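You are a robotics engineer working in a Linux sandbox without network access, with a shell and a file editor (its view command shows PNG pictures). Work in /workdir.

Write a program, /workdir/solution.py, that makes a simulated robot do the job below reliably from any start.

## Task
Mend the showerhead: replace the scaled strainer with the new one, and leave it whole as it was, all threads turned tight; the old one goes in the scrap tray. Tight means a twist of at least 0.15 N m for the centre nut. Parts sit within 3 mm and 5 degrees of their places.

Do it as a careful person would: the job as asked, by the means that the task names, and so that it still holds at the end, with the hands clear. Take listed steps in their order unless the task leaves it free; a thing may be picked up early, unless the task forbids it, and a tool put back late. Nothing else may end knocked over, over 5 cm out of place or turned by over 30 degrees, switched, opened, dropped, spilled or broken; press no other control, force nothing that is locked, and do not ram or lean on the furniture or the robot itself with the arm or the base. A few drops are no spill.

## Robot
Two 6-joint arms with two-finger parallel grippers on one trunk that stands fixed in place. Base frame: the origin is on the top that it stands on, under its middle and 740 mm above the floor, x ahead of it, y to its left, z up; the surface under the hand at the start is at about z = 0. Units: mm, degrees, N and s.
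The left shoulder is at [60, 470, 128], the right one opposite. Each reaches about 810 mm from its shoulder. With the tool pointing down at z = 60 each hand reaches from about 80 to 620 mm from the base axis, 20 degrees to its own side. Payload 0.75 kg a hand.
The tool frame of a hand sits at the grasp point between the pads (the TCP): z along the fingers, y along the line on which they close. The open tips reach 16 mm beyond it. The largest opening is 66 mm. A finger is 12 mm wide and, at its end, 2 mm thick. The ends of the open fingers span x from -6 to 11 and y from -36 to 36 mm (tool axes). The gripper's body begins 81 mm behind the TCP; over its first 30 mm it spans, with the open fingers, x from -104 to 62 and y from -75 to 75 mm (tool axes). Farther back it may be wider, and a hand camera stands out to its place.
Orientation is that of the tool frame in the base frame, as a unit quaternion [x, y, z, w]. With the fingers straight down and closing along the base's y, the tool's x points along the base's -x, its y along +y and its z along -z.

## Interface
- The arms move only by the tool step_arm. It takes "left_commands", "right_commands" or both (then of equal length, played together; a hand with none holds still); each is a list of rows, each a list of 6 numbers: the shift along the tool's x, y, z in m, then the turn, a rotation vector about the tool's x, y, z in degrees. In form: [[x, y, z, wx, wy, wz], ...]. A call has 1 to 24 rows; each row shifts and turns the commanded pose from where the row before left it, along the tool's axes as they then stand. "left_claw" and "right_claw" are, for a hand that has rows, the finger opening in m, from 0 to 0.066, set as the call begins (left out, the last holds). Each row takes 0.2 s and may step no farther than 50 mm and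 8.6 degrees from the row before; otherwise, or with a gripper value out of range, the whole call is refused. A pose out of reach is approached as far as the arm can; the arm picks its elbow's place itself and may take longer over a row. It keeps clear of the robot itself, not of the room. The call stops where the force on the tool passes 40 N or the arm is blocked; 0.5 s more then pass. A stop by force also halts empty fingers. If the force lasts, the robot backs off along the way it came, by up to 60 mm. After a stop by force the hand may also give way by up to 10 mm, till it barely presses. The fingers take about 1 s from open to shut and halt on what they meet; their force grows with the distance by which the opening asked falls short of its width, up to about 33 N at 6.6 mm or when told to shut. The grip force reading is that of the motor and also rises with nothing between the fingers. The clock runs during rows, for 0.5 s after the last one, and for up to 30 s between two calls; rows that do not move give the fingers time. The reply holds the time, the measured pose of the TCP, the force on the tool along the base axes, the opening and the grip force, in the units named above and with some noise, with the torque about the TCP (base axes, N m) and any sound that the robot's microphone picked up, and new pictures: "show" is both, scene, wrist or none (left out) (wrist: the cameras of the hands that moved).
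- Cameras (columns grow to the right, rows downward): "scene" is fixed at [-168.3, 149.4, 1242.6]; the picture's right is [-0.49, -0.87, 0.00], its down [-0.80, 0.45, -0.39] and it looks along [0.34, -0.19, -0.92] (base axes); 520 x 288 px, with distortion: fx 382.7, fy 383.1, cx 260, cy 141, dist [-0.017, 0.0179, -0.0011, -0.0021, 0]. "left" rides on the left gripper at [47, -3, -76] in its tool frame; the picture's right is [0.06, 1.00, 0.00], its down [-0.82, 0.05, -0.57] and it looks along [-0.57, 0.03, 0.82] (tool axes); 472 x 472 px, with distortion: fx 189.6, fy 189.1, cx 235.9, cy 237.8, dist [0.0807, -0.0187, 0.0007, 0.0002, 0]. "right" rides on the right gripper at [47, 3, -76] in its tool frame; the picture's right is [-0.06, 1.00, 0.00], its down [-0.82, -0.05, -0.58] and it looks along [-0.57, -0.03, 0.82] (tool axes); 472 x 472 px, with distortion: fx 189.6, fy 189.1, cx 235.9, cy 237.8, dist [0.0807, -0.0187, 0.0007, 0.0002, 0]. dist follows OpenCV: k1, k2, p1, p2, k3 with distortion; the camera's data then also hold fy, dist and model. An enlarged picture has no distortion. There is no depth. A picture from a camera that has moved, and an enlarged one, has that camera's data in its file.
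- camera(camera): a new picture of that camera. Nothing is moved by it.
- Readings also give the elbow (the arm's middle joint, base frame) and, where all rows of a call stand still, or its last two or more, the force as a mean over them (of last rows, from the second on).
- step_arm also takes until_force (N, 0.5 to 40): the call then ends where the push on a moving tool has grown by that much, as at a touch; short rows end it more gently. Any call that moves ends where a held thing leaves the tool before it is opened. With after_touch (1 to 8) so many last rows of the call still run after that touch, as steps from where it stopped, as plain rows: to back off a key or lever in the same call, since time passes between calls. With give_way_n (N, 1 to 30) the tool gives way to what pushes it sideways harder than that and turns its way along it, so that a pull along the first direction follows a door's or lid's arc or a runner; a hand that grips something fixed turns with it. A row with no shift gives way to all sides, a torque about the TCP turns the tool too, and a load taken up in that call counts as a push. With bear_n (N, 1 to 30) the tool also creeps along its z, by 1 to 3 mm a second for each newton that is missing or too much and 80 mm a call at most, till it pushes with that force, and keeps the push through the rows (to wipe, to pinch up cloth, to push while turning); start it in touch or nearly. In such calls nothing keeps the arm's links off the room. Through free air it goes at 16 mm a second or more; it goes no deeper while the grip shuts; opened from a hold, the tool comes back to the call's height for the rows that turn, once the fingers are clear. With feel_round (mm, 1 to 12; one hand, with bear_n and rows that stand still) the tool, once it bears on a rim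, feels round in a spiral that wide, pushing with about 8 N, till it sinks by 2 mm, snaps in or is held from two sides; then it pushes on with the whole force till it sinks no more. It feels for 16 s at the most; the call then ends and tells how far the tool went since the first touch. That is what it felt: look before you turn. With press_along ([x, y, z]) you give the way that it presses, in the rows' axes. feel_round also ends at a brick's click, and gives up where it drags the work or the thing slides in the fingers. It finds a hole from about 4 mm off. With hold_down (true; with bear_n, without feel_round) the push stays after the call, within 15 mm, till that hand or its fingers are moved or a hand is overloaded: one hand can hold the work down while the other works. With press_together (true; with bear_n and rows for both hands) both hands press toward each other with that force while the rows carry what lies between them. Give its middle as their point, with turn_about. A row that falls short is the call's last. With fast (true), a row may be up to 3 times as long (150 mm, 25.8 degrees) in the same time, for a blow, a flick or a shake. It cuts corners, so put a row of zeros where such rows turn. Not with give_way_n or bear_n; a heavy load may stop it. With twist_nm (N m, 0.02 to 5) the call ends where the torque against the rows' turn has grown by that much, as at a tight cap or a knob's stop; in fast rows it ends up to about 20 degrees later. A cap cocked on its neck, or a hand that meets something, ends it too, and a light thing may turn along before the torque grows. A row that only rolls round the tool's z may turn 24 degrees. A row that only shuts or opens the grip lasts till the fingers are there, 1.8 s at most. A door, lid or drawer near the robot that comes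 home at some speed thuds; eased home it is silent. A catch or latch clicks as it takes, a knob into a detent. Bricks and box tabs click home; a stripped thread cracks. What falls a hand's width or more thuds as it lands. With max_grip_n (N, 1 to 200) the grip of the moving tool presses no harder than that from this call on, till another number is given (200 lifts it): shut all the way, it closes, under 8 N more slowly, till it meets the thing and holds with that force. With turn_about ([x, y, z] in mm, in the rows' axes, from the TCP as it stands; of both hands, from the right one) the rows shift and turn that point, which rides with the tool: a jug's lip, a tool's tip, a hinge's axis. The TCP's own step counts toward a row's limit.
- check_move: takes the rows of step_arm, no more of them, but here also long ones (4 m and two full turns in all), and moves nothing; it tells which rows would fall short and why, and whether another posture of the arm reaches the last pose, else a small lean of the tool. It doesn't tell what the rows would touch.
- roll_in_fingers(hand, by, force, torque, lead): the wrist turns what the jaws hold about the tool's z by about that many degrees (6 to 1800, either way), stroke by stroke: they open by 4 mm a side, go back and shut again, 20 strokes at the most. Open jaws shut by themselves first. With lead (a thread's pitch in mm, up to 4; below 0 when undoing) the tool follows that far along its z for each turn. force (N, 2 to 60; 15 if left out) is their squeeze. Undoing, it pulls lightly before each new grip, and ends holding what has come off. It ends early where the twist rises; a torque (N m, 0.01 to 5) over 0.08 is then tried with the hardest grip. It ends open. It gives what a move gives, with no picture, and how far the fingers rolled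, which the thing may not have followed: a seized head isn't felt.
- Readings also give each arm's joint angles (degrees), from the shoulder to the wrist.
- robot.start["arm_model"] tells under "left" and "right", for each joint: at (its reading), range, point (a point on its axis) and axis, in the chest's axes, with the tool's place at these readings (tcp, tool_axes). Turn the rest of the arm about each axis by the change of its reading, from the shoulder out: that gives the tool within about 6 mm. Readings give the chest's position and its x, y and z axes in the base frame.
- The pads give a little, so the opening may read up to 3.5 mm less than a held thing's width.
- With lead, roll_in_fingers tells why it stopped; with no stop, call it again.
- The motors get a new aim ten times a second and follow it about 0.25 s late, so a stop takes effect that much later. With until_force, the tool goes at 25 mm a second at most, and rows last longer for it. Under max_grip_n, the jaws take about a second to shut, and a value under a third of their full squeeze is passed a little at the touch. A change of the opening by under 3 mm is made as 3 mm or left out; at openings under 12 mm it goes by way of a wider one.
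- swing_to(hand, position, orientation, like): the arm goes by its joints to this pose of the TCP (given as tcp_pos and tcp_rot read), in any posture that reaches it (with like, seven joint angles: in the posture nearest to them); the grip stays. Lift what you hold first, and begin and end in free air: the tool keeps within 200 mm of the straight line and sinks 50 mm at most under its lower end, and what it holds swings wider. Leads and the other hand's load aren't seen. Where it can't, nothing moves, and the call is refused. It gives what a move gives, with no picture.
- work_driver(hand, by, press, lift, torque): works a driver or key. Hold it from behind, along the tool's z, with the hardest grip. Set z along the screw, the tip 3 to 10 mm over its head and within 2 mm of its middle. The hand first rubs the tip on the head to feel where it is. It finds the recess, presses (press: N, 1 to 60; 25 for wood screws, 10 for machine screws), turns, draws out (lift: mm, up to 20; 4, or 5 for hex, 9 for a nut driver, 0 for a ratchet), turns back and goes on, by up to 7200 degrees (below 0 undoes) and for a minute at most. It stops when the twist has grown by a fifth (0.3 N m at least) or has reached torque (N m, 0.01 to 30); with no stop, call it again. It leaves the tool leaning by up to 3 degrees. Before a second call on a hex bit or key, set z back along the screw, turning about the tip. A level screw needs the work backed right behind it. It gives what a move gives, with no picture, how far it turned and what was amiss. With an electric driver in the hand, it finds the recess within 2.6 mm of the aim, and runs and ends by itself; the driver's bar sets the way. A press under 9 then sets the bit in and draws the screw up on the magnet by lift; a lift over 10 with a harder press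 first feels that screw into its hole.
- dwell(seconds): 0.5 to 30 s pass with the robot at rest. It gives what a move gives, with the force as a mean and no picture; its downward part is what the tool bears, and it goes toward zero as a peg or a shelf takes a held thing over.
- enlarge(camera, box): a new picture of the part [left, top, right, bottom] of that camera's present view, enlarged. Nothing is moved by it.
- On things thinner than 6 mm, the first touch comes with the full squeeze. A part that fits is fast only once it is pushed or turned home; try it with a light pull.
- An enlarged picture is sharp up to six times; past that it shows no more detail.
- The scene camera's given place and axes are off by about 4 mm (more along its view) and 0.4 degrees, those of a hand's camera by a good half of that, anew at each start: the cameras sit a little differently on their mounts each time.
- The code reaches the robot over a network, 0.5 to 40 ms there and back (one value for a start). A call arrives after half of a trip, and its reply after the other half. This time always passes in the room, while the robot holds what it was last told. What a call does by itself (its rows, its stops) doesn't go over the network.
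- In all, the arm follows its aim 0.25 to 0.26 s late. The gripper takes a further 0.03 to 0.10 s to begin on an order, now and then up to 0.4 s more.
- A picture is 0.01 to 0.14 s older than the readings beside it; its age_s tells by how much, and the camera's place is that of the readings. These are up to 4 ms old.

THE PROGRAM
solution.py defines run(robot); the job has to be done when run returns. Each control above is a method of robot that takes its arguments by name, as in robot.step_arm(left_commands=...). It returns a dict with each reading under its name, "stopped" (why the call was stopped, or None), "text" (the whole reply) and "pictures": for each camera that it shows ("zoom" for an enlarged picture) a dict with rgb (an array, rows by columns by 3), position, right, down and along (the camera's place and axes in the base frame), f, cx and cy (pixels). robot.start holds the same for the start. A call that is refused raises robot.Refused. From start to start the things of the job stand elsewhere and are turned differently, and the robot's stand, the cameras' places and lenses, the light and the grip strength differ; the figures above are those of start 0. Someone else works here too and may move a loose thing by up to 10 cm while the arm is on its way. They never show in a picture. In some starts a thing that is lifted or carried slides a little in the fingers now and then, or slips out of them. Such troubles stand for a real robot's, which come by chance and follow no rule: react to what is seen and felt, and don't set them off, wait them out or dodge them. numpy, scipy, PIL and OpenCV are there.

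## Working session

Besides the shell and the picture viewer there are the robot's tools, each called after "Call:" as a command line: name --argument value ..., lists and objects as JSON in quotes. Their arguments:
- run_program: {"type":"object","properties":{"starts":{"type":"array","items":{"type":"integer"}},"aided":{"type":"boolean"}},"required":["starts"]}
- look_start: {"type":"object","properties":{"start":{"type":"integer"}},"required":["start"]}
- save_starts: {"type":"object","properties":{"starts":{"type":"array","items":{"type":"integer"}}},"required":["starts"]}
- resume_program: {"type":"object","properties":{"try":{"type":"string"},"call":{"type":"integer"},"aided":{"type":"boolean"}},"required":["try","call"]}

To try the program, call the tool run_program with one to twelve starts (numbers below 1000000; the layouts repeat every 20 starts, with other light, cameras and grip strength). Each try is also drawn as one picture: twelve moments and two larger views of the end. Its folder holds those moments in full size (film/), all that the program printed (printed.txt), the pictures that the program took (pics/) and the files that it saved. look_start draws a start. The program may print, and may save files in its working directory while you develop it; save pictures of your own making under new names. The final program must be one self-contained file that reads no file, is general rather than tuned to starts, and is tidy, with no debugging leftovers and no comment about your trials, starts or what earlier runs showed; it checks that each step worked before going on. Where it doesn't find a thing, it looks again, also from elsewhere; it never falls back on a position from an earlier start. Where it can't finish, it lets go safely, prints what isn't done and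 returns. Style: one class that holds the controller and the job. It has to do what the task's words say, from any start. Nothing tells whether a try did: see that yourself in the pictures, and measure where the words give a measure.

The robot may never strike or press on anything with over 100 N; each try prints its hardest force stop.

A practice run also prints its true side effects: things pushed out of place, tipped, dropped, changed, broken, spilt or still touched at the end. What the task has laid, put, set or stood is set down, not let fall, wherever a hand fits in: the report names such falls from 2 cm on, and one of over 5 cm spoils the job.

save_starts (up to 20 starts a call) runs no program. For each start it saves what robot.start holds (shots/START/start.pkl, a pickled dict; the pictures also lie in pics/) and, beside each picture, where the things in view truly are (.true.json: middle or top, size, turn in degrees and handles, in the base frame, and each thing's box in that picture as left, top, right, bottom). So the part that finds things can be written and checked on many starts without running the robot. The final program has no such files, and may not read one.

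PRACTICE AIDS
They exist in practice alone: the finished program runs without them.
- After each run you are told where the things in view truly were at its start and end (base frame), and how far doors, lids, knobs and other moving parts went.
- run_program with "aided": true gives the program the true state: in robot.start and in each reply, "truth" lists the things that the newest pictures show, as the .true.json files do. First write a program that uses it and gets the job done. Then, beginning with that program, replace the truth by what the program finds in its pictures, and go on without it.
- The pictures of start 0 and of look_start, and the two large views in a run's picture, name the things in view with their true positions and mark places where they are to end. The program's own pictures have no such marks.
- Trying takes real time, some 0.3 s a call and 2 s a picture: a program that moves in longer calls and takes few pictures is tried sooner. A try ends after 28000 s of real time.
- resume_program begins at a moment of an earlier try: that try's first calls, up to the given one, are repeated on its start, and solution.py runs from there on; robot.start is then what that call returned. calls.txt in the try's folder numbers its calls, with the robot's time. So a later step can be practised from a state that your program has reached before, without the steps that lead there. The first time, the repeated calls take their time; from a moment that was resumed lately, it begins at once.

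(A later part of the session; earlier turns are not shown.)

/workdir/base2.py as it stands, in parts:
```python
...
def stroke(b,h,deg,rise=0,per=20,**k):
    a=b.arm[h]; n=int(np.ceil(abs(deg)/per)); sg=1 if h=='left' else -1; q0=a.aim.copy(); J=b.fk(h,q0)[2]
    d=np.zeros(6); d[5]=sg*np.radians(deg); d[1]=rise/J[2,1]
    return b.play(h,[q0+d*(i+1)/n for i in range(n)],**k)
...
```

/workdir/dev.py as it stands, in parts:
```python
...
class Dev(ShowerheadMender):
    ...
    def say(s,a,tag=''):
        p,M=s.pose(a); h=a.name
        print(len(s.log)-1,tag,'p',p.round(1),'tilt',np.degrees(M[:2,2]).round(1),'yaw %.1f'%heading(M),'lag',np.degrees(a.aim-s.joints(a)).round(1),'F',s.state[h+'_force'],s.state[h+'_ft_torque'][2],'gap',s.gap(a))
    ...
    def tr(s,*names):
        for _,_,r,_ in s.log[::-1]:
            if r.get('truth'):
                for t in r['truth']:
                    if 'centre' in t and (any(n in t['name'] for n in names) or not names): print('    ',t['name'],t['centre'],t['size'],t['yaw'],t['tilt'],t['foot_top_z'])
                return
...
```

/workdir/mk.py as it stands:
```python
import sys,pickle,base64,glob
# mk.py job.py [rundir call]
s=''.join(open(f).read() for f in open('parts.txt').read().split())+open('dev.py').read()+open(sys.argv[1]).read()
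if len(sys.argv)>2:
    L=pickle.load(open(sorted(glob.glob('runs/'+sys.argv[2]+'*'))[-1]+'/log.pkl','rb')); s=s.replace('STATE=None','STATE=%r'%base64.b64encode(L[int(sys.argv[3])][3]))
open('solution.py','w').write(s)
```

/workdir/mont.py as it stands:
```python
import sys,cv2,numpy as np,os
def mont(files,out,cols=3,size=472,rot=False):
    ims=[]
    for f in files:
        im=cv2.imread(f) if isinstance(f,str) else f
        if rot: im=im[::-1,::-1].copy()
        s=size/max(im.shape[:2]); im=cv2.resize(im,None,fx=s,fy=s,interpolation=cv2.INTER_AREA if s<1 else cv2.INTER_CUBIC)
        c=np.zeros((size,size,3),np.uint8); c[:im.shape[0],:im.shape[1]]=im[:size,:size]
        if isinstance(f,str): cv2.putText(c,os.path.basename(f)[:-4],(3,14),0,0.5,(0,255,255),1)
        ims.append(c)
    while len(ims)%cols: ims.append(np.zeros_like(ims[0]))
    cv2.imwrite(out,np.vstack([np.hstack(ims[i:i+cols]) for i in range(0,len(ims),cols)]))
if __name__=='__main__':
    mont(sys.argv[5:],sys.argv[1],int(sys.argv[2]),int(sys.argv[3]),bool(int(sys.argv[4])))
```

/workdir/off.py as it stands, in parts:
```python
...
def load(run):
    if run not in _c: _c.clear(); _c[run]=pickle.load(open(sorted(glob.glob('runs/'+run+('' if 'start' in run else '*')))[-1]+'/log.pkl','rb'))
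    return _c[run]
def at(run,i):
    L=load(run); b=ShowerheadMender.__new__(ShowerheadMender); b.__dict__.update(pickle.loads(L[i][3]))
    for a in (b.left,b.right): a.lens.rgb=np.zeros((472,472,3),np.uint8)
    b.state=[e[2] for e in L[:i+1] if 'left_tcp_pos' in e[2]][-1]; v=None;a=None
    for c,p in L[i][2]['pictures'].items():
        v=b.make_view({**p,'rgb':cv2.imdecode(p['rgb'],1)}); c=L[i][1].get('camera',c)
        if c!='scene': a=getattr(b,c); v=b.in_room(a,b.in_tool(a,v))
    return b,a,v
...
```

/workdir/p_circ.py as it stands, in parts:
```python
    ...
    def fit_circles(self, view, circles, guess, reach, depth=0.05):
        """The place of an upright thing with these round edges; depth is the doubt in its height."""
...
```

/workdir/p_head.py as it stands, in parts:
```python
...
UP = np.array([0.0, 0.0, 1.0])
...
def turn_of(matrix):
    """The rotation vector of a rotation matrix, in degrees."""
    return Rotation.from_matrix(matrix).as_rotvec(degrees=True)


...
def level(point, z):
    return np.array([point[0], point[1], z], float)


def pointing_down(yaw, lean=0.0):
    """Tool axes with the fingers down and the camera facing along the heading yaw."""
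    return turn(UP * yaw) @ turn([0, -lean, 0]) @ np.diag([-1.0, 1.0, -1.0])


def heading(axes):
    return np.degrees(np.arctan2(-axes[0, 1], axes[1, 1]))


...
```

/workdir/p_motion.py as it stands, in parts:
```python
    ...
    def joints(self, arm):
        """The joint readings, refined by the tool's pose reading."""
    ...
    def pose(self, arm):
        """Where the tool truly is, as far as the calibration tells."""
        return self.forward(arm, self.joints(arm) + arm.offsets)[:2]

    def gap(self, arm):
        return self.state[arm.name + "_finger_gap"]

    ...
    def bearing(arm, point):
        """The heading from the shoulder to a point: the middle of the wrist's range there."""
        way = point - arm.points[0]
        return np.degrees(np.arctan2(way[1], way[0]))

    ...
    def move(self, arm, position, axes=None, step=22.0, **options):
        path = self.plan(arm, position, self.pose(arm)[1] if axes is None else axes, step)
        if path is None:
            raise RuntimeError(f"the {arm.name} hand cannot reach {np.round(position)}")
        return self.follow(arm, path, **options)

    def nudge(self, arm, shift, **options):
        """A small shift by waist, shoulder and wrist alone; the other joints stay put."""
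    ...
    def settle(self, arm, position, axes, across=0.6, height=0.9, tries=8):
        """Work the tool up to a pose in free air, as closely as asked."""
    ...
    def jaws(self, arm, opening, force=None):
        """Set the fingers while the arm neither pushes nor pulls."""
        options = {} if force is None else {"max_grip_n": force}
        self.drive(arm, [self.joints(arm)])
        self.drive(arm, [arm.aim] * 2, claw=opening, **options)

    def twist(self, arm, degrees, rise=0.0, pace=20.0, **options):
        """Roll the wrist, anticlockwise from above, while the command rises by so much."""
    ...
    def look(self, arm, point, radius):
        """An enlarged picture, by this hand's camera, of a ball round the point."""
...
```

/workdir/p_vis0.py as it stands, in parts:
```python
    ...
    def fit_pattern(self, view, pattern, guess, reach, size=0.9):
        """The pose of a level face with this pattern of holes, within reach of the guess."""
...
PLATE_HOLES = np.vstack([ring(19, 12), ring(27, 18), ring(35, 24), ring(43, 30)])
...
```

View /workdir/pics/m.png

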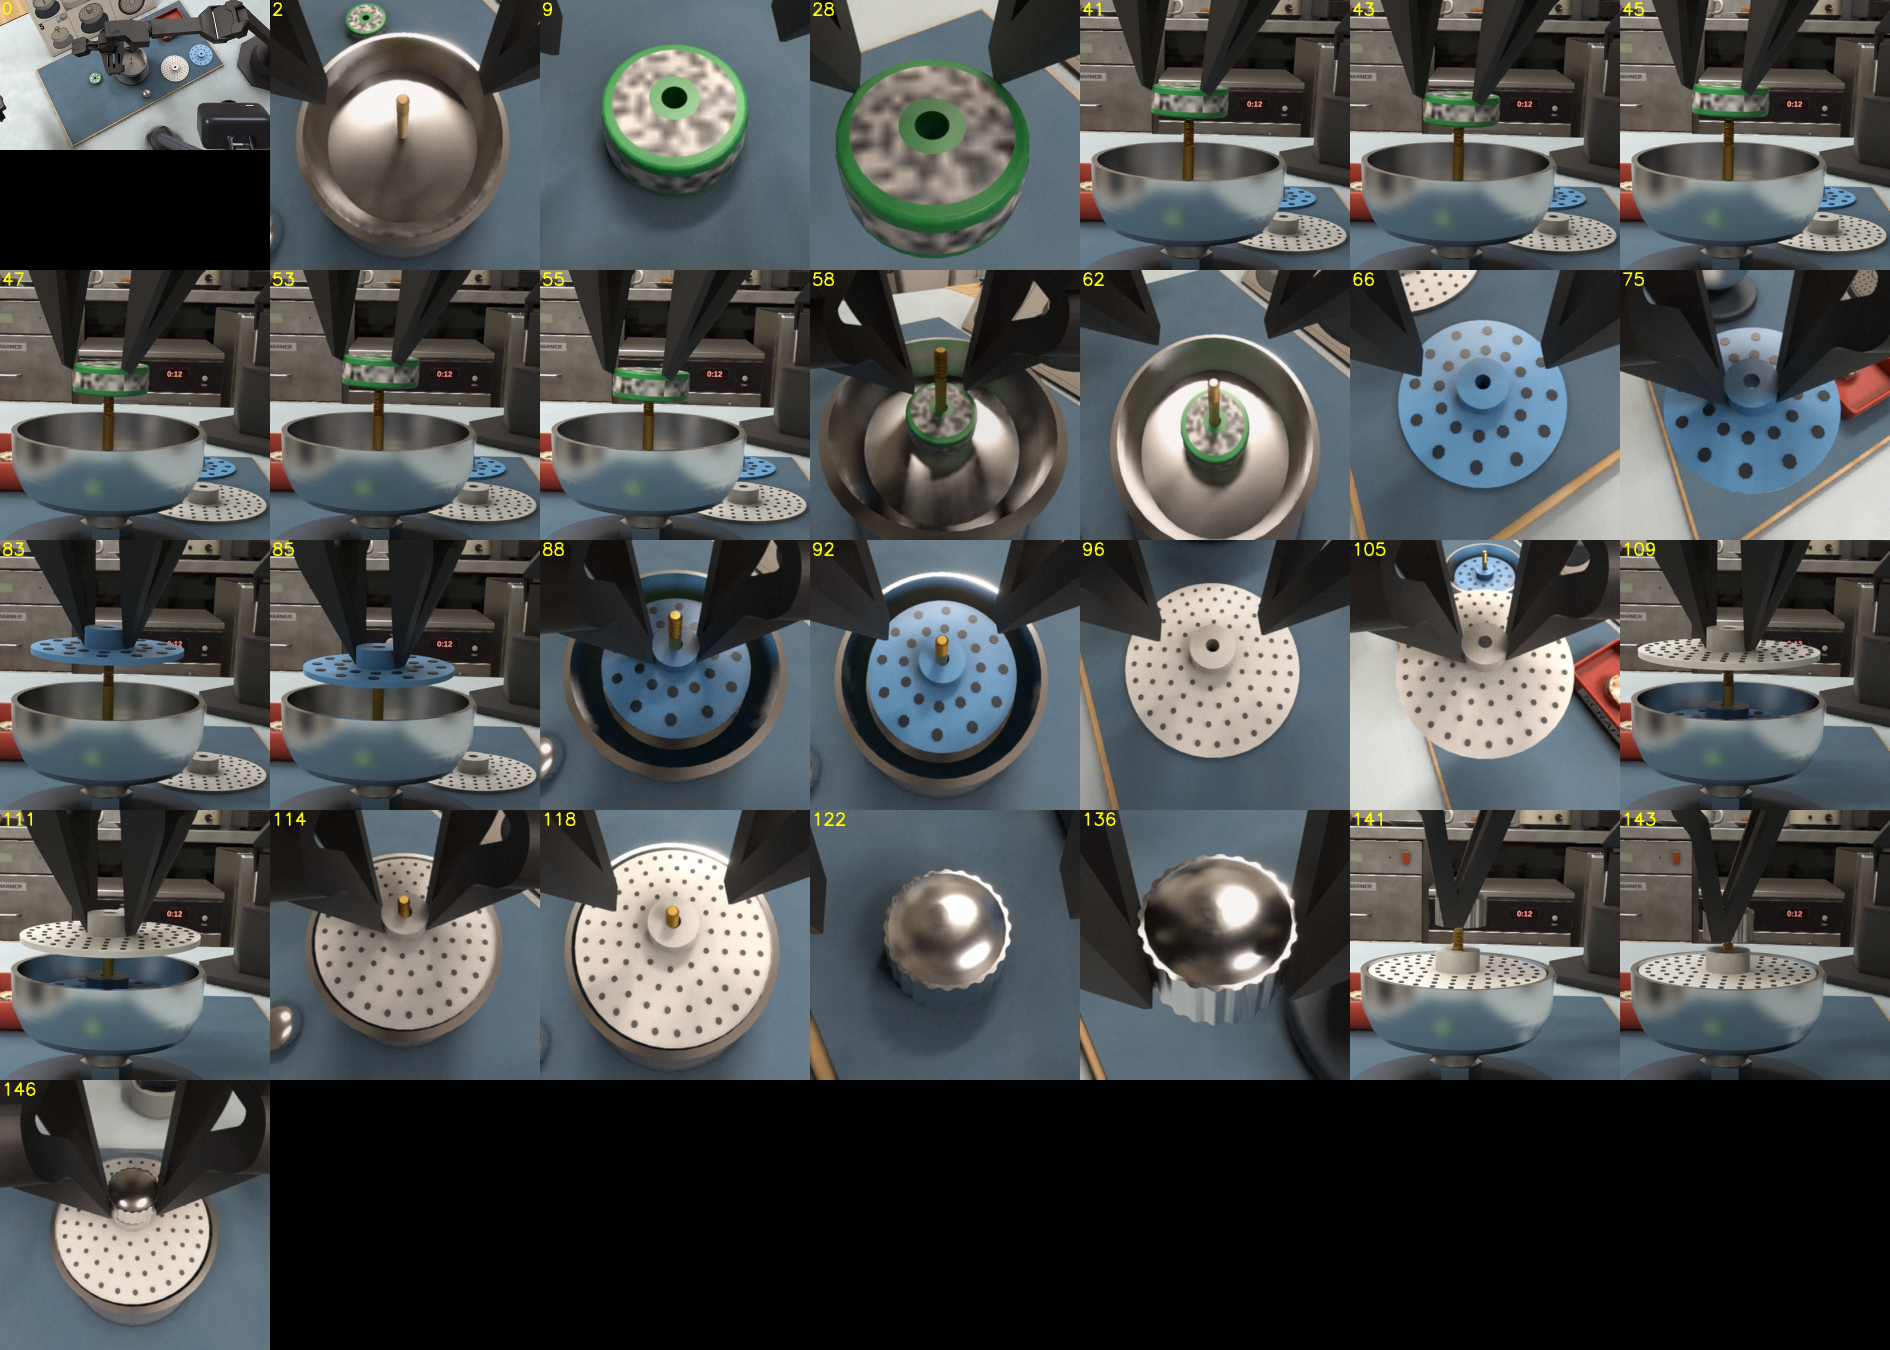

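```bash
cd /workdir
cat > j5.py <<'E'
def job(b):
    a,o=b.a,b.o; H=level(b.S,93); y0=b.bearing(a,H); M=pointing_down(y0+120); z=128
    for i in range(14):
        q=b.joints(a)[5]; ok=b.twist(a,-240,rise=-4*(i>0),pace=20 if i<7 else 8,twist_nm=.15); b.say(a,'turned %d %s %.0f'%(i,ok,np.degrees(b.joints(a)[5]-q))); z-=2/3
        b.look(o,level(H,112),25); b.tr('nut','plate')
        if not ok: print(b.state['text']); break
        if i<2:
            p,M1=b.pose(a); b.nudge(a,UP*3.5,free=False); b.say(a,'pull'); rise=b.pose(a)[0][2]-p[2]; print('RISE',rise)
        b.jaws(a,42); b.twist(a,240,pace=23.9)
        b.settle(a,level(H,z),M,across=1.5)
        v=b.look(a,H,52); f=b.fit_pattern(v,PLATE_HOLES,H,8); n=b.fit_circles(v,[(12.8,14)],level(H,z-18),5); print(i,'plate',f.centre-H,turn_of(f.axes),f.share,'nut',n.centre-H)
        b.settle(a,level(H,z),M); b.jaws(a,0,12); b.say(a,'grip')
    b.jaws(a,42); b.settle(a,level(H,122),M); b.jaws(a,0,33); b.say(a,'grip')
    for i in range(12):
        b.twist(a,-1); b.say(a,'step'); b.look(o,level(H,112),25); b.tr('nut')
        if abs(b.state[a.name+'_ft_torque'][2])>.35: break
    b.jaws(a,42); b.move(a,level(H,170),M); b.look(a,H,60); b.tr()
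E
python3 mk.py j5.py 012 146
```

```text
(no output)
```

Call:
resume_program --try "012_start0" --call 381 --aided true

```text
start 0: the program ran to its end; ended at 756 s after 168 calls; force stops 0; side effects: none; picture: runs/013_start0/film.png
truly, at the start (base frame, mm): new strainer middle [292.0, 85.0, 18.0], turned 152.0 degrees; spray plate middle [265.0, -40.0, 97.0], turned -90.0 degrees; centre nut middle [265.0, -40.0, 112.0], turned -90.0 degrees; scrap tray top [345.0, -240.0, 15.0], turned -90.0 degrees; scrap tray middle [345.0, -240.0, 24.0], turned -90.0 degrees; showerhead middle [265.0, -40.0, 63.0], turned -90.0 degrees; showerhead leaflet middle [539.0, -29.0, 133.0], turned -90.0 degrees; showerhead work board middle [275.0, -40.0, 6.0], turned -90.0 degrees
truly, at the end (base frame, mm): new strainer middle [267.0, -42.0, 70.0], turned 153.0 degrees; spray plate middle [267.0, -41.0, 97.0], turned -94.0 degrees; centre nut middle [267.0, -42.0, 112.0], turned 18.0 degrees; scaled strainer middle [344.0, -237.0, 22.0], turned -90.0 degrees; scrap tray top [345.0, -240.0, 15.0], turned -90.0 degrees; showerhead middle [267.0, -42.0, 63.0], turned -92.0 degrees; showerhead work board middle [275.0, -40.0, 6.0], turned -90.0 degrees; scrap tray middle [345.0, -240.0, 24.0], turned -90.0 degrees; showerhead leaflet middle [539.0, -29.0, 133.0], turned -90.0 degrees
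```

```bash
cd /workdir && cut -c1-260 runs/013_start0/out.txt
```

```text
1 turned 0 True 239 p [257.9 -38.  126.9] tilt [-0.5 -0.9] yaw -54.0 lag [-0.1  1.2  0.4 -0.3 -0.5  0.7] F [-2.6, -3.3, 5.5] 0.03 gap 24.3
     spray plate [265.0, -41.0, 97.0] [96.0, 93.0, 14.0] -93.0 0 [90.0, 104.0]
     centre nut [265.0, -40.0, 118.0] [27.0, 27.0, 17.0] 149.0 0 [109.0, 126.0]
3 pull p [258. -38. 127.] tilt [-0.5 -0.9] yaw -54.3 lag [ 0.  -1.7  0.  -0.  -0.  -0.3] F [5.1, 12.4, -5.1] 0.01 gap 24.3
RISE 0.08974390280150146
0 plate [ 0.92 -1.03  0.13] [-0.35  0.15 -2.44] 0.6904761904761905 nut [ 1.29 -0.44 16.38]
19 grip p [258.  -39.1 127.9] tilt [0.1 0.1] yaw -174.9 lag [-0.1 -0.   0.1  0.1  0.1  0. ] F [-0.4, 1.9, -0.2] -0.01 gap 26.0
20 turned 1 True 239 p [259.3 -40.  127.6] tilt [ 0.1 -0.3] yaw -54.6 lag [ 0.1  0.3  0.3  0.1 -0.2  0.5] F [-3.7, -7.3, -0.2] 0.04 gap 24.7
     spray plate [265.0, -41.0, 97.0] [96.0, 93.0, 14.0] -93.0 0 [90.0, 104.0]
     centre nut [265.0, -40.0, 117.0] [27.0, 27.0, 17.0] -77.0 0 [109.0, 126.0]
22 pull p [259.3 -40.  127.7] tilt [ 0.1 -0.3] yaw -54.8 lag [-0.  -1.8  0.1  0.1 -0.1 -0.3] F [1.1, 4.4, -8.3] 0.01 gap 24.7
RISE 0.14358386531307588
1 plate [ 0.94 -0.73  0.04] [-0.33  0.15 -2.41] 0.6785714285714286 nut [ 1.35 -0.03 15.71]
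38 grip p [258.6 -38.9 127.2] tilt [ 0.2 -0.3] yaw -175.0 lag [-0.   0.  -0.   0.1  0.1  0. ] F [-0.3, 0.9, 1.3] 0.03 gap 26.2
39 turned 2 True 240 p [258.2 -38.6 126.9] tilt [ 0.1 -0.3] yaw -54.7 lag [-0.   0.5 -0.  -0.1  0.1  0.4] F [-0.6, -2.5, 0.0] 0.08 gap 24.7
     spray plate [265.0, -41.0, 97.0] [96.0, 93.0, 14.0] -93.0 0 [90.0, 104.0]
     centre nut [265.0, -40.0, 117.0] [27.0, 27.0, 17.0] 57.0 0 [108.0, 125.0]
2 plate [ 0.91 -1.05  0.22] [-0.35  0.14 -2.42] 0.7023809523809523 nut [ 1.18 -0.44 15.05]
49 grip p [258.3 -38.8 125.8] tilt [-0.  -0.7] yaw -174.7 lag [-0.  -0.   0.1  0.1  0.1 -0. ] F [-2.1, -1.8, 0.9] 0.01 gap 26.4
50 turned 3 True 239 p [257.8 -37.8 125.7] tilt [ 0.  -0.6] yaw -53.8 lag [-0.1  0.4  0.2 -0.   0.1  0.8] F [-5.6, -10.7, 0.5] 0.03 gap 24.7
     spray plate [265.0, -41.0, 97.0] [96.0, 93.0, 14.0] -93.0 0 [90.0, 104.0]
     centre nut [265.0, -40.0, 116.0] [27.0, 27.0, 17.0] -167.0 0 [107.0, 124.0]
3 plate [ 0.83 -0.89  0.17] [-0.29  0.12 -2.43] 0.7023809523809523 nut [ 1.13 -0.13 14.39]
62 grip p [259.8 -39.  126.6] tilt [0.1 0.1] yaw -174.6 lag [ 0.1  0.   0.4  0.2 -0.3 -0.1] F [-3.1, -8.6, -0.1] 0.02 gap 25.8
63 turned 4 True 239 p [257.9 -38.  125.6] tilt [0.  0.2] yaw -53.9 lag [-0.1  0.5  0.2  0.  -0.1  0.5] F [2.5, 5.2, 7.0] 0.01 gap 24.7
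     spray plate [265.0, -41.0, 97.0] [96.0, 93.0, 14.0] -93.0 0 [90.0, 104.0]
     centre nut [265.0, -40.0, 115.0] [27.0, 27.0, 17.0] -31.0 0 [107.0, 124.0]
4 plate [ 1.14 -0.8   0.08] [-0.33  0.11 -2.44] 0.7023809523809523 nut [ 1.42 -0.16 13.72]
72 grip p [261.  -38.6 127. ] tilt [ 0.2 -0.6] yaw -174.7 lag [ 0.2  0.   0.5  0.3 -0.2  0. ] F [1.7, 0.9, 1.9] 0.02 gap 24.8
73 turned 5 True 239 p [257.5 -37.4 125.8] tilt [-0.1 -0.6] yaw -53.8 lag [-0.2  0.5  0.3 -0.  -0.   0.7] F [-3.2, -4.9, -0.7] 0.02 gap 24.7
     spray plate [265.0, -41.0, 97.0] [96.0, 93.0, 14.0] -93.0 0 [90.0, 104.0]
     centre nut [265.0, -40.0, 115.0] [27.0, 27.0, 17.0] 105.0 0 [106.0, 123.0]
5 plate [ 0.93 -0.74  0.26] [-0.32  0.08 -2.4 ] 0.6904761904761905 nut [ 1.17 -0.1  13.06]
84 grip p [258.2 -38.7 124.5] tilt [ 0.  -0.3] yaw -173.9 lag [-0.   0.   0.   0.2  0.1 -0. ] F [-0.7, -3.7, 0.2] 0.02 gap 26.2
85 turned 6 True 239 p [257.9 -38.1 124.4] tilt [ 0.1 -0.2] yaw -53.2 lag [-0.1  0.5 -0.   0.1  0.3  0.7] F [0.5, 1.1, 0.6] 0.05 gap 24.7
     spray plate [265.0, -41.0, 97.0] [96.0, 93.0, 14.0] -93.0 0 [90.0, 104.0]
     centre nut [265.0, -40.0, 114.0] [27.0, 27.0, 17.0] -120.0 0 [106.0, 123.0]
6 plate [ 0.87 -0.77  0.16] [-0.32  0.11 -2.4 ] 0.7023809523809523 nut [ 1.15 -0.18 12.38]
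101 grip p [259.3 -38.9 122.7] tilt [0.6 0.4] yaw -174.7 lag [ 0.   0.   0.   0.3  0.1 -0.2] F [-2.3, -4.8, -0.1] 0.05 gap 25.8
103 turned 7 True 240 p [257.9 -38.  122.3] tilt [0.5 0.4] yaw -54.2 lag [-0.1  0.4  0.   0.1  0.1  0.2] F [3.9, 7.7, 3.6] 0.01 gap 24.7
     spray plate [265.0, -41.0, 97.0] [96.0, 93.0, 14.0] -93.0 0 [90.0, 104.0]
     centre nut [265.0, -40.0, 113.0] [27.0, 27.0, 17.0] 14.0 0 [105.0, 122.0]
7 plate [ 0.92 -0.81  0.13] [-0.29  0.11 -1.9 ] 0.6904761904761905 nut [ 1.2  -0.15 11.72]
112 grip p [256.5 -39.  122.6] tilt [ 0.5 -0.1] yaw -174.3 lag [-0.2 -0.   0.   0.1  0.  -0.1] F [-2.2, -4.4, 0.7] 0.02 gap 26.0
114 turned 8 True 240 p [260.5 -41.2 122.1] tilt [ 0.9 -0.3] yaw -54.4 lag [ 0.2  0.5 -0.1  0.5  0.1  0.2] F [4.0, 1.8, 5.0] 0.04 gap 24.7
     spray plate [266.0, -42.0, 97.0] [96.0, 93.0, 14.0] -94.0 0 [90.0, 104.0]
     centre nut [266.0, -41.0, 113.0] [27.0, 27.0, 17.0] 148.0 0 [104.0, 121.0]
8 plate [ 2.52 -1.69  0.38] [-0.33  0.1  -3.73] 0.6904761904761905 nut [ 2.18 -1.56 11.06]
126 grip p [258.3 -40.  121.5] tilt [ 0.8 -0.2] yaw -175.0 lag [ 0.   0.  -0.   0.3 -0.1 -0.1] F [3.9, 7.0, 5.5] 0.02 gap 26.2
  # 128 {'stopped': 'stopped in row 7 (right hand): the torque grew by the amount asked; the commanded pose is now the measured one', 'stopped in row 7 (right hand)': 'the torque grew by the amount asked; the commanded pose is now the measured one'}
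128 turned 9 False 236 p [254.1 -33.4 121.6] tilt [0.9 1. ] yaw -50.4 lag [0. 0. 0. 0. 0. 0.] F [1.6, 5.0, 0.4] -0.08 gap 23.1
     spray plate [267.0, -41.0, 97.0] [96.0, 93.0, 14.0] -94.0 0 [90.0, 104.0]
     centre nut [267.0, -42.0, 112.0] [27.0, 27.0, 17.0] 19.0 0 [104.0, 121.0]
time: 722.9
left_tcp_pos: [260.2, 232.5, 131.7]
left_tcp_rot: [0.673, 0.676, -0.211, 0.213]
left_force: [-3.3, 2.0, -2.1]
left_ft_torque: [-0.11, -0.2, 0.24]
left_finger_gap: 66.0
left_finger_force: 0.1
left_joint angles: [31.7, -17.3, 0.0, 134.4, 39.3, 50.0, -80.5]
left_elbow: [32.0, 487.0, 432.1]
right_tcp_pos: [258.4, -29.2, 120.2]
right_tcp_rot: [0.409, 0.912, 0.026, 0.009]
right_force: [1.6, 5.0, 0.4]
right_ft_torque: [-0.06, 0.09, -0.08]
right_finger_gap: 23.1
right_finger_force: 10.4
right_joint angles: [66.2, 24.5, 0.0, 76.4, -1.0, 76.2, 114.7]
right_elbow: [131.9, -306.9, 376.0]
right joints allow a turn about the tool's z of: [60.0, -290.0]
chest position: [0.0, -0.1, 128.2]
chest axes: [[1.0, 0.0, 0.0], [0.0, 1.0, 0.0], [0.0, 0.0, 1.0]]
stopped in row 7 (right hand): the torque grew by the amount asked; the commanded pose is now the measured one
140 grip p [258.8 -40.6 124.7] tilt [-0.  -0.7] yaw -174.7 lag [ 0.   0.   0.5  0.3 -0.9 -0.1] F [-4.3, -10.3, -0.9] -0.04 gap 25.2
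141 step p [258.9 -40.5 124.7] tilt [-0.1 -0.7] yaw -175.2 lag [ 0.1  0.   0.5  0.2 -0.9  0.5] F [-0.2, -2.7, 1.1] -0.04 gap 25.2
     centre nut [267.0, -42.0, 112.0] [27.0, 27.0, 17.0] 19.0 0 [104.0, 121.0]
143 step p [259.1 -40.5 124.7] tilt [-0.2 -0.6] yaw -176.3 lag [ 0.1  0.   0.5  0.1 -0.8  0.5] F [2.9, 4.3, 5.9] -0.04 gap 25.0
     centre nut [267.0, -42.0, 112.0] [27.0, 27.0, 17.0] 19.0 0 [104.0, 121.0]
145 step p [259.3 -40.6 124.6] tilt [-0.1 -0.6] yaw -177.8 lag [ 0.1  0.   0.5  0.2 -0.9 -0. ] F [2.9, 1.8, 1.6] -0.04 gap 24.7
     centre nut [267.0, -42.0, 112.0] [27.0, 27.0, 17.0] 19.0 0 [104.0, 121.0]
147 step p [259.4 -40.5 124.6] tilt [-0.  -0.6] yaw -178.3 lag [ 0.1  0.   0.5  0.3 -0.8  0.4] F [3.4, 5.2, 6.9] -0.02 gap 24.7
     centre nut [267.0, -42.0, 112.0] [27.0, 27.0, 17.0] 19.0 0 [104.0, 121.0]
149 step p [259.6 -40.5 124.6] tilt [ 0.  -0.6] yaw -179.2 lag [ 0.1  0.   0.5  0.3 -0.8  0.5] F [3.3, 5.0, 6.0] -0.03 gap 24.7
     centre nut [267.0, -42.0, 112.0] [27.0, 27.0, 17.0] 19.0 0 [104.0, 121.0]
151 step p [259.8 -40.5 124.6] tilt [ 0.  -0.6] yaw -180.0 lag [ 0.1  0.   0.5  0.3 -0.8  0.8] F [3.3, 5.3, 5.8] 0.02 gap 24.5
     centre nut [267.0, -42.0, 112.0] [27.0, 27.0, 17.0] 19.0 0 [104.0, 121.0]
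153 step p [260.1 -40.3 124.5] tilt [ 0.  -0.5] yaw 179.1 lag [ 0.2 -0.   0.5  0.3 -0.7  0.9] F [4.3, 4.9, 5.9] 0.14 gap 24.5
     centre nut [267.0, -42.0, 112.0] [27.0, 27.0, 17.0] 19.0 0 [104.0, 121.0]
155 step p [260.2 -40.2 124.5] tilt [ 0.1 -0.5] yaw 178.3 lag [ 0.2 -0.   0.5  0.3 -0.7  1.1] F [3.6, 5.3, 6.2] 0.18 gap 24.5
     centre nut [267.0, -42.0, 112.0] [27.0, 27.0, 17.0] 19.0 0 [104.0, 121.0]
157 step p [260.4 -40.2 124.4] tilt [ 0.1 -0.5] yaw 177.6 lag [ 0.2 -0.   0.5  0.3 -0.6  1.4] F [3.3, 4.1, 5.7] 0.21 gap 24.5
     centre nut [267.0, -42.0, 112.0] [27.0, 27.0, 17.0] 19.0 0 [104.0, 121.0]
159 step p [260.6 -40.2 124.4] tilt [ 0.1 -0.5] yaw 176.5 lag [ 0.2 -0.   0.5  0.3 -0.6  1.3] F [3.7, 3.9, 5.7] 0.23 gap 24.5
     centre nut [267.0, -42.0, 112.0] [27.0, 27.0, 17.0] 19.0 0 [104.0, 121.0]
161 step p [260.5 -40.3 124.4] tilt [ 0.1 -0.5] yaw 175.7 lag [ 0.2  0.   0.5  0.3 -0.6  1.5] F [0.6, -2.9, 2.1] 0.28 gap 24.5
     centre nut [267.0, -42.0, 112.0] [27.0, 27.0, 17.0] 19.0 0 [104.0, 121.0]
163 step p [260.5 -40.3 124.4] tilt [ 0.1 -0.5] yaw 174.8 lag [ 0.2  0.   0.5  0.3 -0.6  1.6] F [-2.2, -9.3, -0.1] 0.33 gap 24.5
     centre nut [267.0, -42.0, 112.0] [27.0, 27.0, 17.0] 18.0 0 [104.0, 121.0]
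     new strainer [267.0, -42.0, 70.0] [40.0, 38.0, 14.0] 153.0 0 [63.0, 77.0]
     water spreader [267.0, -42.0, 83.0] [80.0, 78.0, 13.0] -95.0 0 [77.0, 90.0]
     spray plate [267.0, -41.0, 97.0] [96.0, 93.0, 14.0] -94.0 0 [90.0, 104.0]
     centre nut [267.0, -42.0, 112.0] [27.0, 27.0, 17.0] 18.0 0 [104.0, 121.0]
     showerhead [267.0, -42.0, 63.0] [124.0, 124.0, 104.0] -92.0 0 [11.0, 115.0]
     showerhead work board [275.0, -40.0, 6.0] [580.0, 300.0, 11.0] -90.0 0 [0.0, 11.0]
     scrap tray [345.0, -240.0, 24.0] [110.0, 90.0, 25.0] -90.0 0 [11.0, 36.0]
     showerhead leaflet [539.0, -29.0, 133.0] [420.0, 193.0, 265.0] -90.0 0 [0.0, 265.0]
```

```bash
cd /workdir
cat > seq.py <<'E'
import sys
from off import *
run=sys.argv[1]; L=load(run)
for i in range(int(sys.argv[2]),min(int(sys.argv[3]),len(L))):
    n,k,r,_=L[i]
    if n!='step_arm': print(i,n); continue
    b,_,_=at(run,i); a=b.left if 'left_commands' in k else b.right; p,M=b.pose(a); h=a.name
    print(i,h[0],len(k[h+'_commands']),'t%.1f'%r['time'],'p',p.round(1),'tilt',np.degrees(M[:2,2]).round(1),'yaw %.0f'%heading(M),'q',np.degrees(b.joints(a)),'lag',np.degrees(a.aim-b.joints(a)).round(1),'play',np.degrees(a.play).round(1),'F',r[h+'_force'],'gap',b.gap(a))
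E
python3 seq.py 013 63 73 | cut -c1-260; python3 seq.py 013 85 113; python3 seq.py 013 128 141
```

```text
63 r 13 t624.9 p [257.9 -38.  125.6] tilt [0.  0.2] yaw -54 q [ 65.37  24.67  75.36  -0.59  78.2  117.23] lag [-0.1  0.5  0.2  0.  -0.1  0.5] play [0.2 1.3 0.6 0.3 0.3 0.3] F [2.5, 5.2, 7.0] gap 24.7
64 enlarge
65 r 1 t625.6 p [257.9 -38.  125.7] tilt [0.  0.1] yaw -54 q [ 65.38  24.71  75.29  -0.6   78.29 117.62] lag [-0.  -0.   0.1  0.  -0.1 -0.4] play [0.2 1.3 0.6 0.3 0.3 0.3] F [-4.8, -10.8, -7.2] gap 24.7
66 r 2 t626.7 p [257.9 -38.  126.5] tilt [-0.   0.1] yaw -54 q [ 65.38  24.69  75.16  -0.6   78.46 117.3 ] lag [-0.  -0.   0.2  0.  -0.3 -0.1] play [0.2 1.3 0.6 0.3 0.3 0.3] F [-3.6, -8.1, -4.6] gap 41.7
67 r 12 t629.6 p [258.9 -37.8 126.3] tilt [0.2 0.2] yaw -175 q [  65.35   24.71   75.16   -0.8    78.27 -121.89] lag [ 0.  -0.   0.2  0.2 -0.1 -0.9] play [0.2 1.3 0.6 0.3 0.3 0.3] F [2.0, 4.3, 1.1] gap 41.7
68 r 4 t631.0 p [258.4 -38.5 121. ] tilt [-0.3 -0.9] yaw -175 q [  65.37   25.57   74.8    -0.8    78.95 -121.99] lag [ 0.3  0.6  0.4 -0.   0.   0.1] play [0.2 1.3 0.6 0.3 0.3 0.3] F [-5.9, -11.3, -2.7] gap 41.7
69 r 5 t632.5 p [258.2 -39.  124.3] tilt [-0.3 -0.8] yaw -175 q [  65.37   25.26   74.67   -0.8    79.25 -121.99] lag [ 0.2 -1.4  0.1  0.   0.2 -0. ] play [0.2 1.3 0.6 0.3 0.3 0.3] F [2.4, 4.4, -4.6] gap 41.7
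70 enlarge
71 r 1 t633.3 p [258.7 -38.9 124.3] tilt [-0.1 -0.7] yaw -175 q [  65.36   25.25   74.68   -0.91   79.17 -121.99] lag [ 0.   0.  -0.   0.1  0.1 -0. ] play [0.2 1.3 0.6 0.3 0.3 0.3] F [-3.1, -6.1, -3.2] gap 41.7
72 r 2 t635.9 p [261.  -38.6 127. ] tilt [ 0.2 -0.6] yaw -175 q [  65.21   25.22   74.2    -1.11   79.4  -121.99] lag [ 0.2  0.   0.5  0.3 -0.2  0. ] play [0.2 1.3 0.6 0.3 0.3 0.3] F [1.7, 0.9, 1.9] gap 24.8
85 r 13 t656.2 p [257.9 -38.1 124.4] tilt [ 0.1 -0.2] yaw -53 q [ 65.47  24.91  75.21  -0.82  78.4  116.69] lag [-0.1  0.5 -0.   0.1  0.3  0.7] play [0.2 1.3 0.6 0.3 0.3 0.3] F [0.5, 1.1, 0.6] gap 24.7
86 enlarge
87 r 1 t657.0 p [258.  -38.1 124.4] tilt [ 0.1 -0.2] yaw -53 q [ 65.45  24.91  75.21  -0.8   78.4  116.93] lag [ 0.  -0.   0.  -0.   0.  -0.2] play [0.2 1.3 0.6 0.3 0.3 0.3] F [0.0, 1.4, 0.7] gap 24.7
88 r 2 t658.1 p [258.3 -38.1 124.4] tilt [ 0.2 -0.2] yaw -53 q [ 65.47  24.91  75.2   -0.91  78.37 116.91] lag [-0.  -0.   0.   0.1  0.  -0.2] play [0.2 1.3 0.6 0.3 0.3 0.3] F [0.5, 0.1, 0.4] gap 41.7
89 r 12 t661.0 p [258.6 -37.3 124.5] tilt [0.3 0. ] yaw -174 q [  65.48   24.93   75.16   -0.98   78.14 -122.4 ] lag [-0.  -0.   0.   0.2  0.3 -0.9] play [0.2 1.3 0.6 0.3 0.3 0.3] F [3.8, 8.2, 2.5] gap 41.7
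90 r 4 t662.3 p [258.2 -38.6 122.6] tilt [ 0.1 -0.6] yaw -174 q [  65.47   25.18   75.13   -1.01   78.59 -122.58] lag [0.  1.2 0.  0.  0.3 0.2] play [0.2 1.3 0.6 0.3 0.3 0.3] F [0.0, -0.5, 1.4] gap 41.7
91 enlarge
92 r 3 t663.5 p [257.9 -39.5 123.8] tilt [ 0.  -0.9] yaw -174 q [  65.49   25.14   74.96   -1.08   79.05 -122.57] lag [ 0.2 -1.3  0.2  0.1 -0.  -0. ] play [0.2 1.3 0.6 0.3 0.3 0.3] F [0.5, -1.7, -5.9] gap 41.7
93 r 4 t664.9 p [258.8 -39.5 123.3] tilt [-0.1  0.4] yaw -175 q [  65.14   24.42   76.2    -0.46   77.4  -122.08] lag [-0.  -1.1  0.2  0.   0.2  0.4] play [0.2 1.3 0.6 0.3 0.3 0.3] F [6.2, 15.6, 1.0] gap 41.7
94 r 3 t666.0 p [258.6 -38.4 123.2] tilt [0.2 0.5] yaw -175 q [  65.3    24.45   76.19   -0.69   77.16 -121.98] lag [ 0.2 -0.   0.   0.2  0.2 -0.1] play [0.2 1.3 0.6 0.3 0.3 0.3] F [4.9, 6.5, 1.5] gap 41.7
95 r 3 t667.1 p [258.1 -38.  123.1] tilt [0.3 0.6] yaw -175 q [  65.4    24.44   76.22   -0.72   77.07 -122.02] lag [ 0.2  0.  -0.   0.   0.6  0. ] play [0.2 1.3 0.6 0.3 0.3 0.3] F [0.6, 0.4, -1.8] gap 41.7
96 r 3 t668.2 p [258.2 -38.4 123.1] tilt [0.3 0.5] yaw -175 q [  65.4    24.44   76.22   -0.81   77.17 -122.01] lag [-0.  -0.   0.   0.1  0.5 -0. ] play [0.2 1.3 0.6 0.3 0.3 0.3] F [2.0, 4.1, 1.1] gap 41.7
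97 r 3 t669.3 p [258.2 -38.4 123.1] tilt [0.3 0.5] yaw -175 q [  65.4    24.44   76.22   -0.81   77.17 -122.01] lag [0.  0.  0.  0.  0.5 0. ] play [0.2 1.3 0.6 0.3 0.3 0.3] F [3.0, 4.7, 0.1] gap 41.7
98 r 3 t670.4 p [258.2 -38.4 123.1] tilt [0.3 0.5] yaw -175 q [  65.4    24.44   76.22   -0.81   77.17 -122.01] lag [0.  0.  0.  0.  0.5 0. ] play [0.2 1.3 0.6 0.3 0.3 0.3] F [1.8, 5.0, 0.1] gap 41.7
99 r 3 t671.6 p [257.9 -38.7 122.6] tilt [0.3 0.4] yaw -175 q [  65.41   24.45   76.3    -0.79   77.17 -122.01] lag [-0.  -0.  -0.1 -0.   0.5  0. ] play [0.2 1.3 0.6 0.3 0.3 0.3] F [3.3, 7.8, 1.1] gap 41.7
100 r 1 t672.3 p [258.1 -38.8 122.6] tilt [0.3 0.3] yaw -175 q [  65.4    24.45   76.3    -0.84   77.18 -122.01] lag [ 0.  -0.   0.   0.1 -0.  -0. ] play [0.2 1.3 0.6 0.3 0.3 0.3] F [-0.8, -3.8, -2.9] gap 41.7
101 r 2 t674.4 p [259.3 -38.9 122.7] tilt [0.6 0.4] yaw -175 q [  65.38   24.43   76.3    -1.1    77.07 -121.79] lag [ 0.   0.   0.   0.3  0.1 -0.2] play [0.2 1.3 0.6 0.3 0.3 0.3] F [-2.3, -4.8, -0.1] gap 25.8
102 r 24 t679.7 p [257.6 -38.9 122.1] tilt [0.4 0.1] yaw 2 q [65.5  24.53 76.28 -0.92 77.35 61.19] lag [-0.1  0.4  0.   0.1 -0.2  0.8] play [0.2 1.3 0.6 0.3 0.3 0.3] F [-3.2, -5.4, 0.9] gap 24.7
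103 r 7 t681.6 p [257.9 -38.  122.3] tilt [0.5 0.4] yaw -54 q [ 65.52  24.5   76.27  -0.92  77.07 117.79] lag [-0.1  0.4  0.   0.1  0.1  0.2] play [0.2 1.3 0.6 0.3 0.3 0.3] F [3.9, 7.7, 3.6] gap 24.7
104 enlarge
105 r 1 t682.4 p [257.9 -38.  122.3] tilt [0.5 0.4] yaw -54 q [ 65.51  24.5   76.28  -0.9   77.05 117.94] lag [ 0.   0.  -0.  -0.   0.  -0.1] play [0.2 1.3 0.6 0.3 0.3 0.3] F [-0.7, -4.6, 0.2] gap 24.7
106 r 2 t683.5 p [258.5 -37.2 122.3] tilt [0.7 0.6] yaw -54 q [ 65.52  24.51  76.26  -0.98  76.78 118.01] lag [-0.  -0.   0.   0.1  0.3 -0.2] play [0.2 1.3 0.6 0.3 0.3 0.3] F [5.4, 9.7, 2.6] gap 41.7
107 r 12 t686.4 p [257.2 -37.9 122.4] tilt [0.4 0.3] yaw -175 q [  65.59   24.54   76.2    -0.95   77.18 -121.7 ] lag [-0.1 -0.   0.1  0.  -0.1 -0.5] play [0.2 1.3 0.6 0.3 0.3 0.3] F [0.2, -1.2, -1.8] gap 41.7
108 enlarge
109 r 3 t687.6 p [258.3 -39.  122.4] tilt [0.4 0.2] yaw -175 q [  65.43   24.54   76.19   -0.98   77.36 -121.99] lag [-0.2 -0.   0.   0.   0.3  0.3] play [0.2 1.3 0.6 0.3 0.3 0.3] F [-0.1, 2.2, -2.0] gap 41.7
110 r 3 t688.7 p [257.2 -39.6 122.6] tilt [ 0.4 -0.1] yaw -174 q [  65.57   24.5    76.22   -1.09   77.59 -121.87] lag [ 0.1  0.  -0.   0.1  0.1 -0.1] play [0.2 1.3 0.6 0.3 0.3 0.3] F [-2.3, -6.0, -3.6] gap 41.7
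111 r 1 t689.4 p [257.2 -39.6 122.6] tilt [ 0.4 -0.1] yaw -174 q [  65.57   24.5    76.22   -1.09   77.59 -121.87] lag [0. 0. 0. 0. 0. 0.] play [0.2 1.3 0.6 0.3 0.3 0.3] F [-0.5, -1.7, -2.8] gap 41.7
112 r 2 t691.5 p [256.5 -39.  122.6] tilt [ 0.5 -0.1] yaw -174 q [  65.73   24.52   76.19   -1.22   77.58 -121.82] lag [-0.2 -0.   0.   0.1  0.  -0.1] play [0.2 1.3 0.6 0.3 0.3 0.3] F [-2.2, -4.4, 0.7] gap 26.0
128 r 7 t722.9 p [254.1 -33.4 121.6] tilt [0.9 1. ] yaw -50 q [ 66.19  24.52  76.39  -1.02  76.16 114.69] lag [-0.6  0.5  0.  -0.2  1.   3.9] play [0.2 1.3 0.6 0.3 0.3 0.3] F [1.6, 5.0, 0.4] gap 23.1
129 enlarge
130 r 1 t723.6 p [254.1 -33.4 121.6] tilt [0.9 1. ] yaw -50 q [ 66.19  24.52  76.39  -1.02  76.16 114.69] lag [0. 0. 0. 0. 0. 0.] play [0.2 1.3 0.6 0.3 0.3 0.3] F [1.1, 4.6, 0.3] gap 23.1
131 r 2 t724.7 p [254.  -33.6 121.5] tilt [0.9 1. ] yaw -50 q [ 66.19  24.52  76.41  -1.01  76.2  114.29] lag [-0.   0.  -0.  -0.  -0.   0.4] play [0.2 1.3 0.6 0.3 0.3 0.3] F [1.2, 3.5, 0.6] gap 42.2
132 r 24 t730.0 p [259.6 -38.9 118.1] tilt [-0.5 -1.1] yaw 97 q [ 65.16  25.91  74.81  -0.68  78.9  -33.38] lag [ 0.3  0.5 -0.1  0.1 -0.3  0.2] play [0.2 1.3 0.6 0.3 0.3 0.3] F [2.6, 4.6, 3.0] gap 42.2
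133 r 15 t733.5 p [258.3 -42.4 118.9] tilt [-0.  -0.5] yaw -174 q [  65.22   24.6    76.77   -0.9    77.48 -122.41] lag [-0.1 -1.2 -0.2  0.2 -0.1  0.1] play [0.2 1.3 0.6 0.3 0.3 0.3] F [4.3, 9.4, -2.1] gap 42.2
134 r 4 t734.8 p [257.8 -40.1 121.7] tilt [-0.3 -0.3] yaw -174 q [  65.27   24.84   75.85   -0.59   78.11 -122.48] lag [ 0.3  1.1 -0.4  0.2 -0.2  0.9] play [0.2 1.3 0.6 0.3 0.3 0.3] F [-5.2, -12.8, -2.7] gap 42.2
135 r 3 t736.0 p [257.1 -39.6 122.3] tilt [-0.3 -0.4] yaw -174 q [  65.38   24.87   75.68   -0.61   78.27 -122.59] lag [ 0.2 -0.   0.2  0.  -0.6  0.1] play [0.2 1.3 0.5 0.3 0.3 0.3] F [-3.1, -8.7, -4.5] gap 42.2
136 r 3 t737.1 p [258.3 -39.4 122.7] tilt [-0.1 -0.3] yaw -174 q [  65.3    24.87   75.61   -0.72   78.18 -122.89] lag [-0.2  0.   0.1  0.1 -0.3  0.3] play [0.2 1.3 0.5 0.3 0.3 0.3] F [-0.1, -0.2, 0.3] gap 42.2
137 r 3 t738.2 p [258.4 -38.9 118.5] tilt [-0.4 -1. ] yaw -174 q [  65.32   25.7    75.08   -0.74   78.67 -123.02] lag [ 0.3  0.5  0.5  0.  -0.5  0.1] play [0.2 1.3 0.5 0.3 0.3 0.3] F [-5.8, -13.6, -3.3] gap 42.2
138 r 4 t739.5 p [258.1 -39.1 121.9] tilt [-0.1 -0.2] yaw -175 q [  65.33   24.92   75.67   -0.71   78.04 -122.01] lag [ 0.3 -1.5  0.9  0.2 -0.7  0.4] play [0.2 1.3 0.5 0.3 0.3 0.3] F [8.5, 15.5, 0.4] gap 42.2
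139 r 1 t740.2 p [258.5 -39.2 123.8] tilt [-0.1 -0.4] yaw -175 q [  65.32   24.92   75.3    -0.79   78.5  -121.97] lag [ 0.  -0.   0.4  0.1 -0.5 -0. ] play [0.2 1.3 0.6 0.3 0.3 0.3] F [-4.6, -7.8, -3.4] gap 42.2
140 r 2 t741.3 p [258.8 -40.6 124.7] tilt [-0.  -0.7] yaw -175 q [  65.3    24.9    75.17   -1.     78.98 -121.9 ] lag [ 0.   0.   0.5  0.3 -0.9 -0.1] play [0.2 1.3 0.6 0.3 0.3 0.3] F [-4.3, -10.3, -0.9] gap 25.2
```

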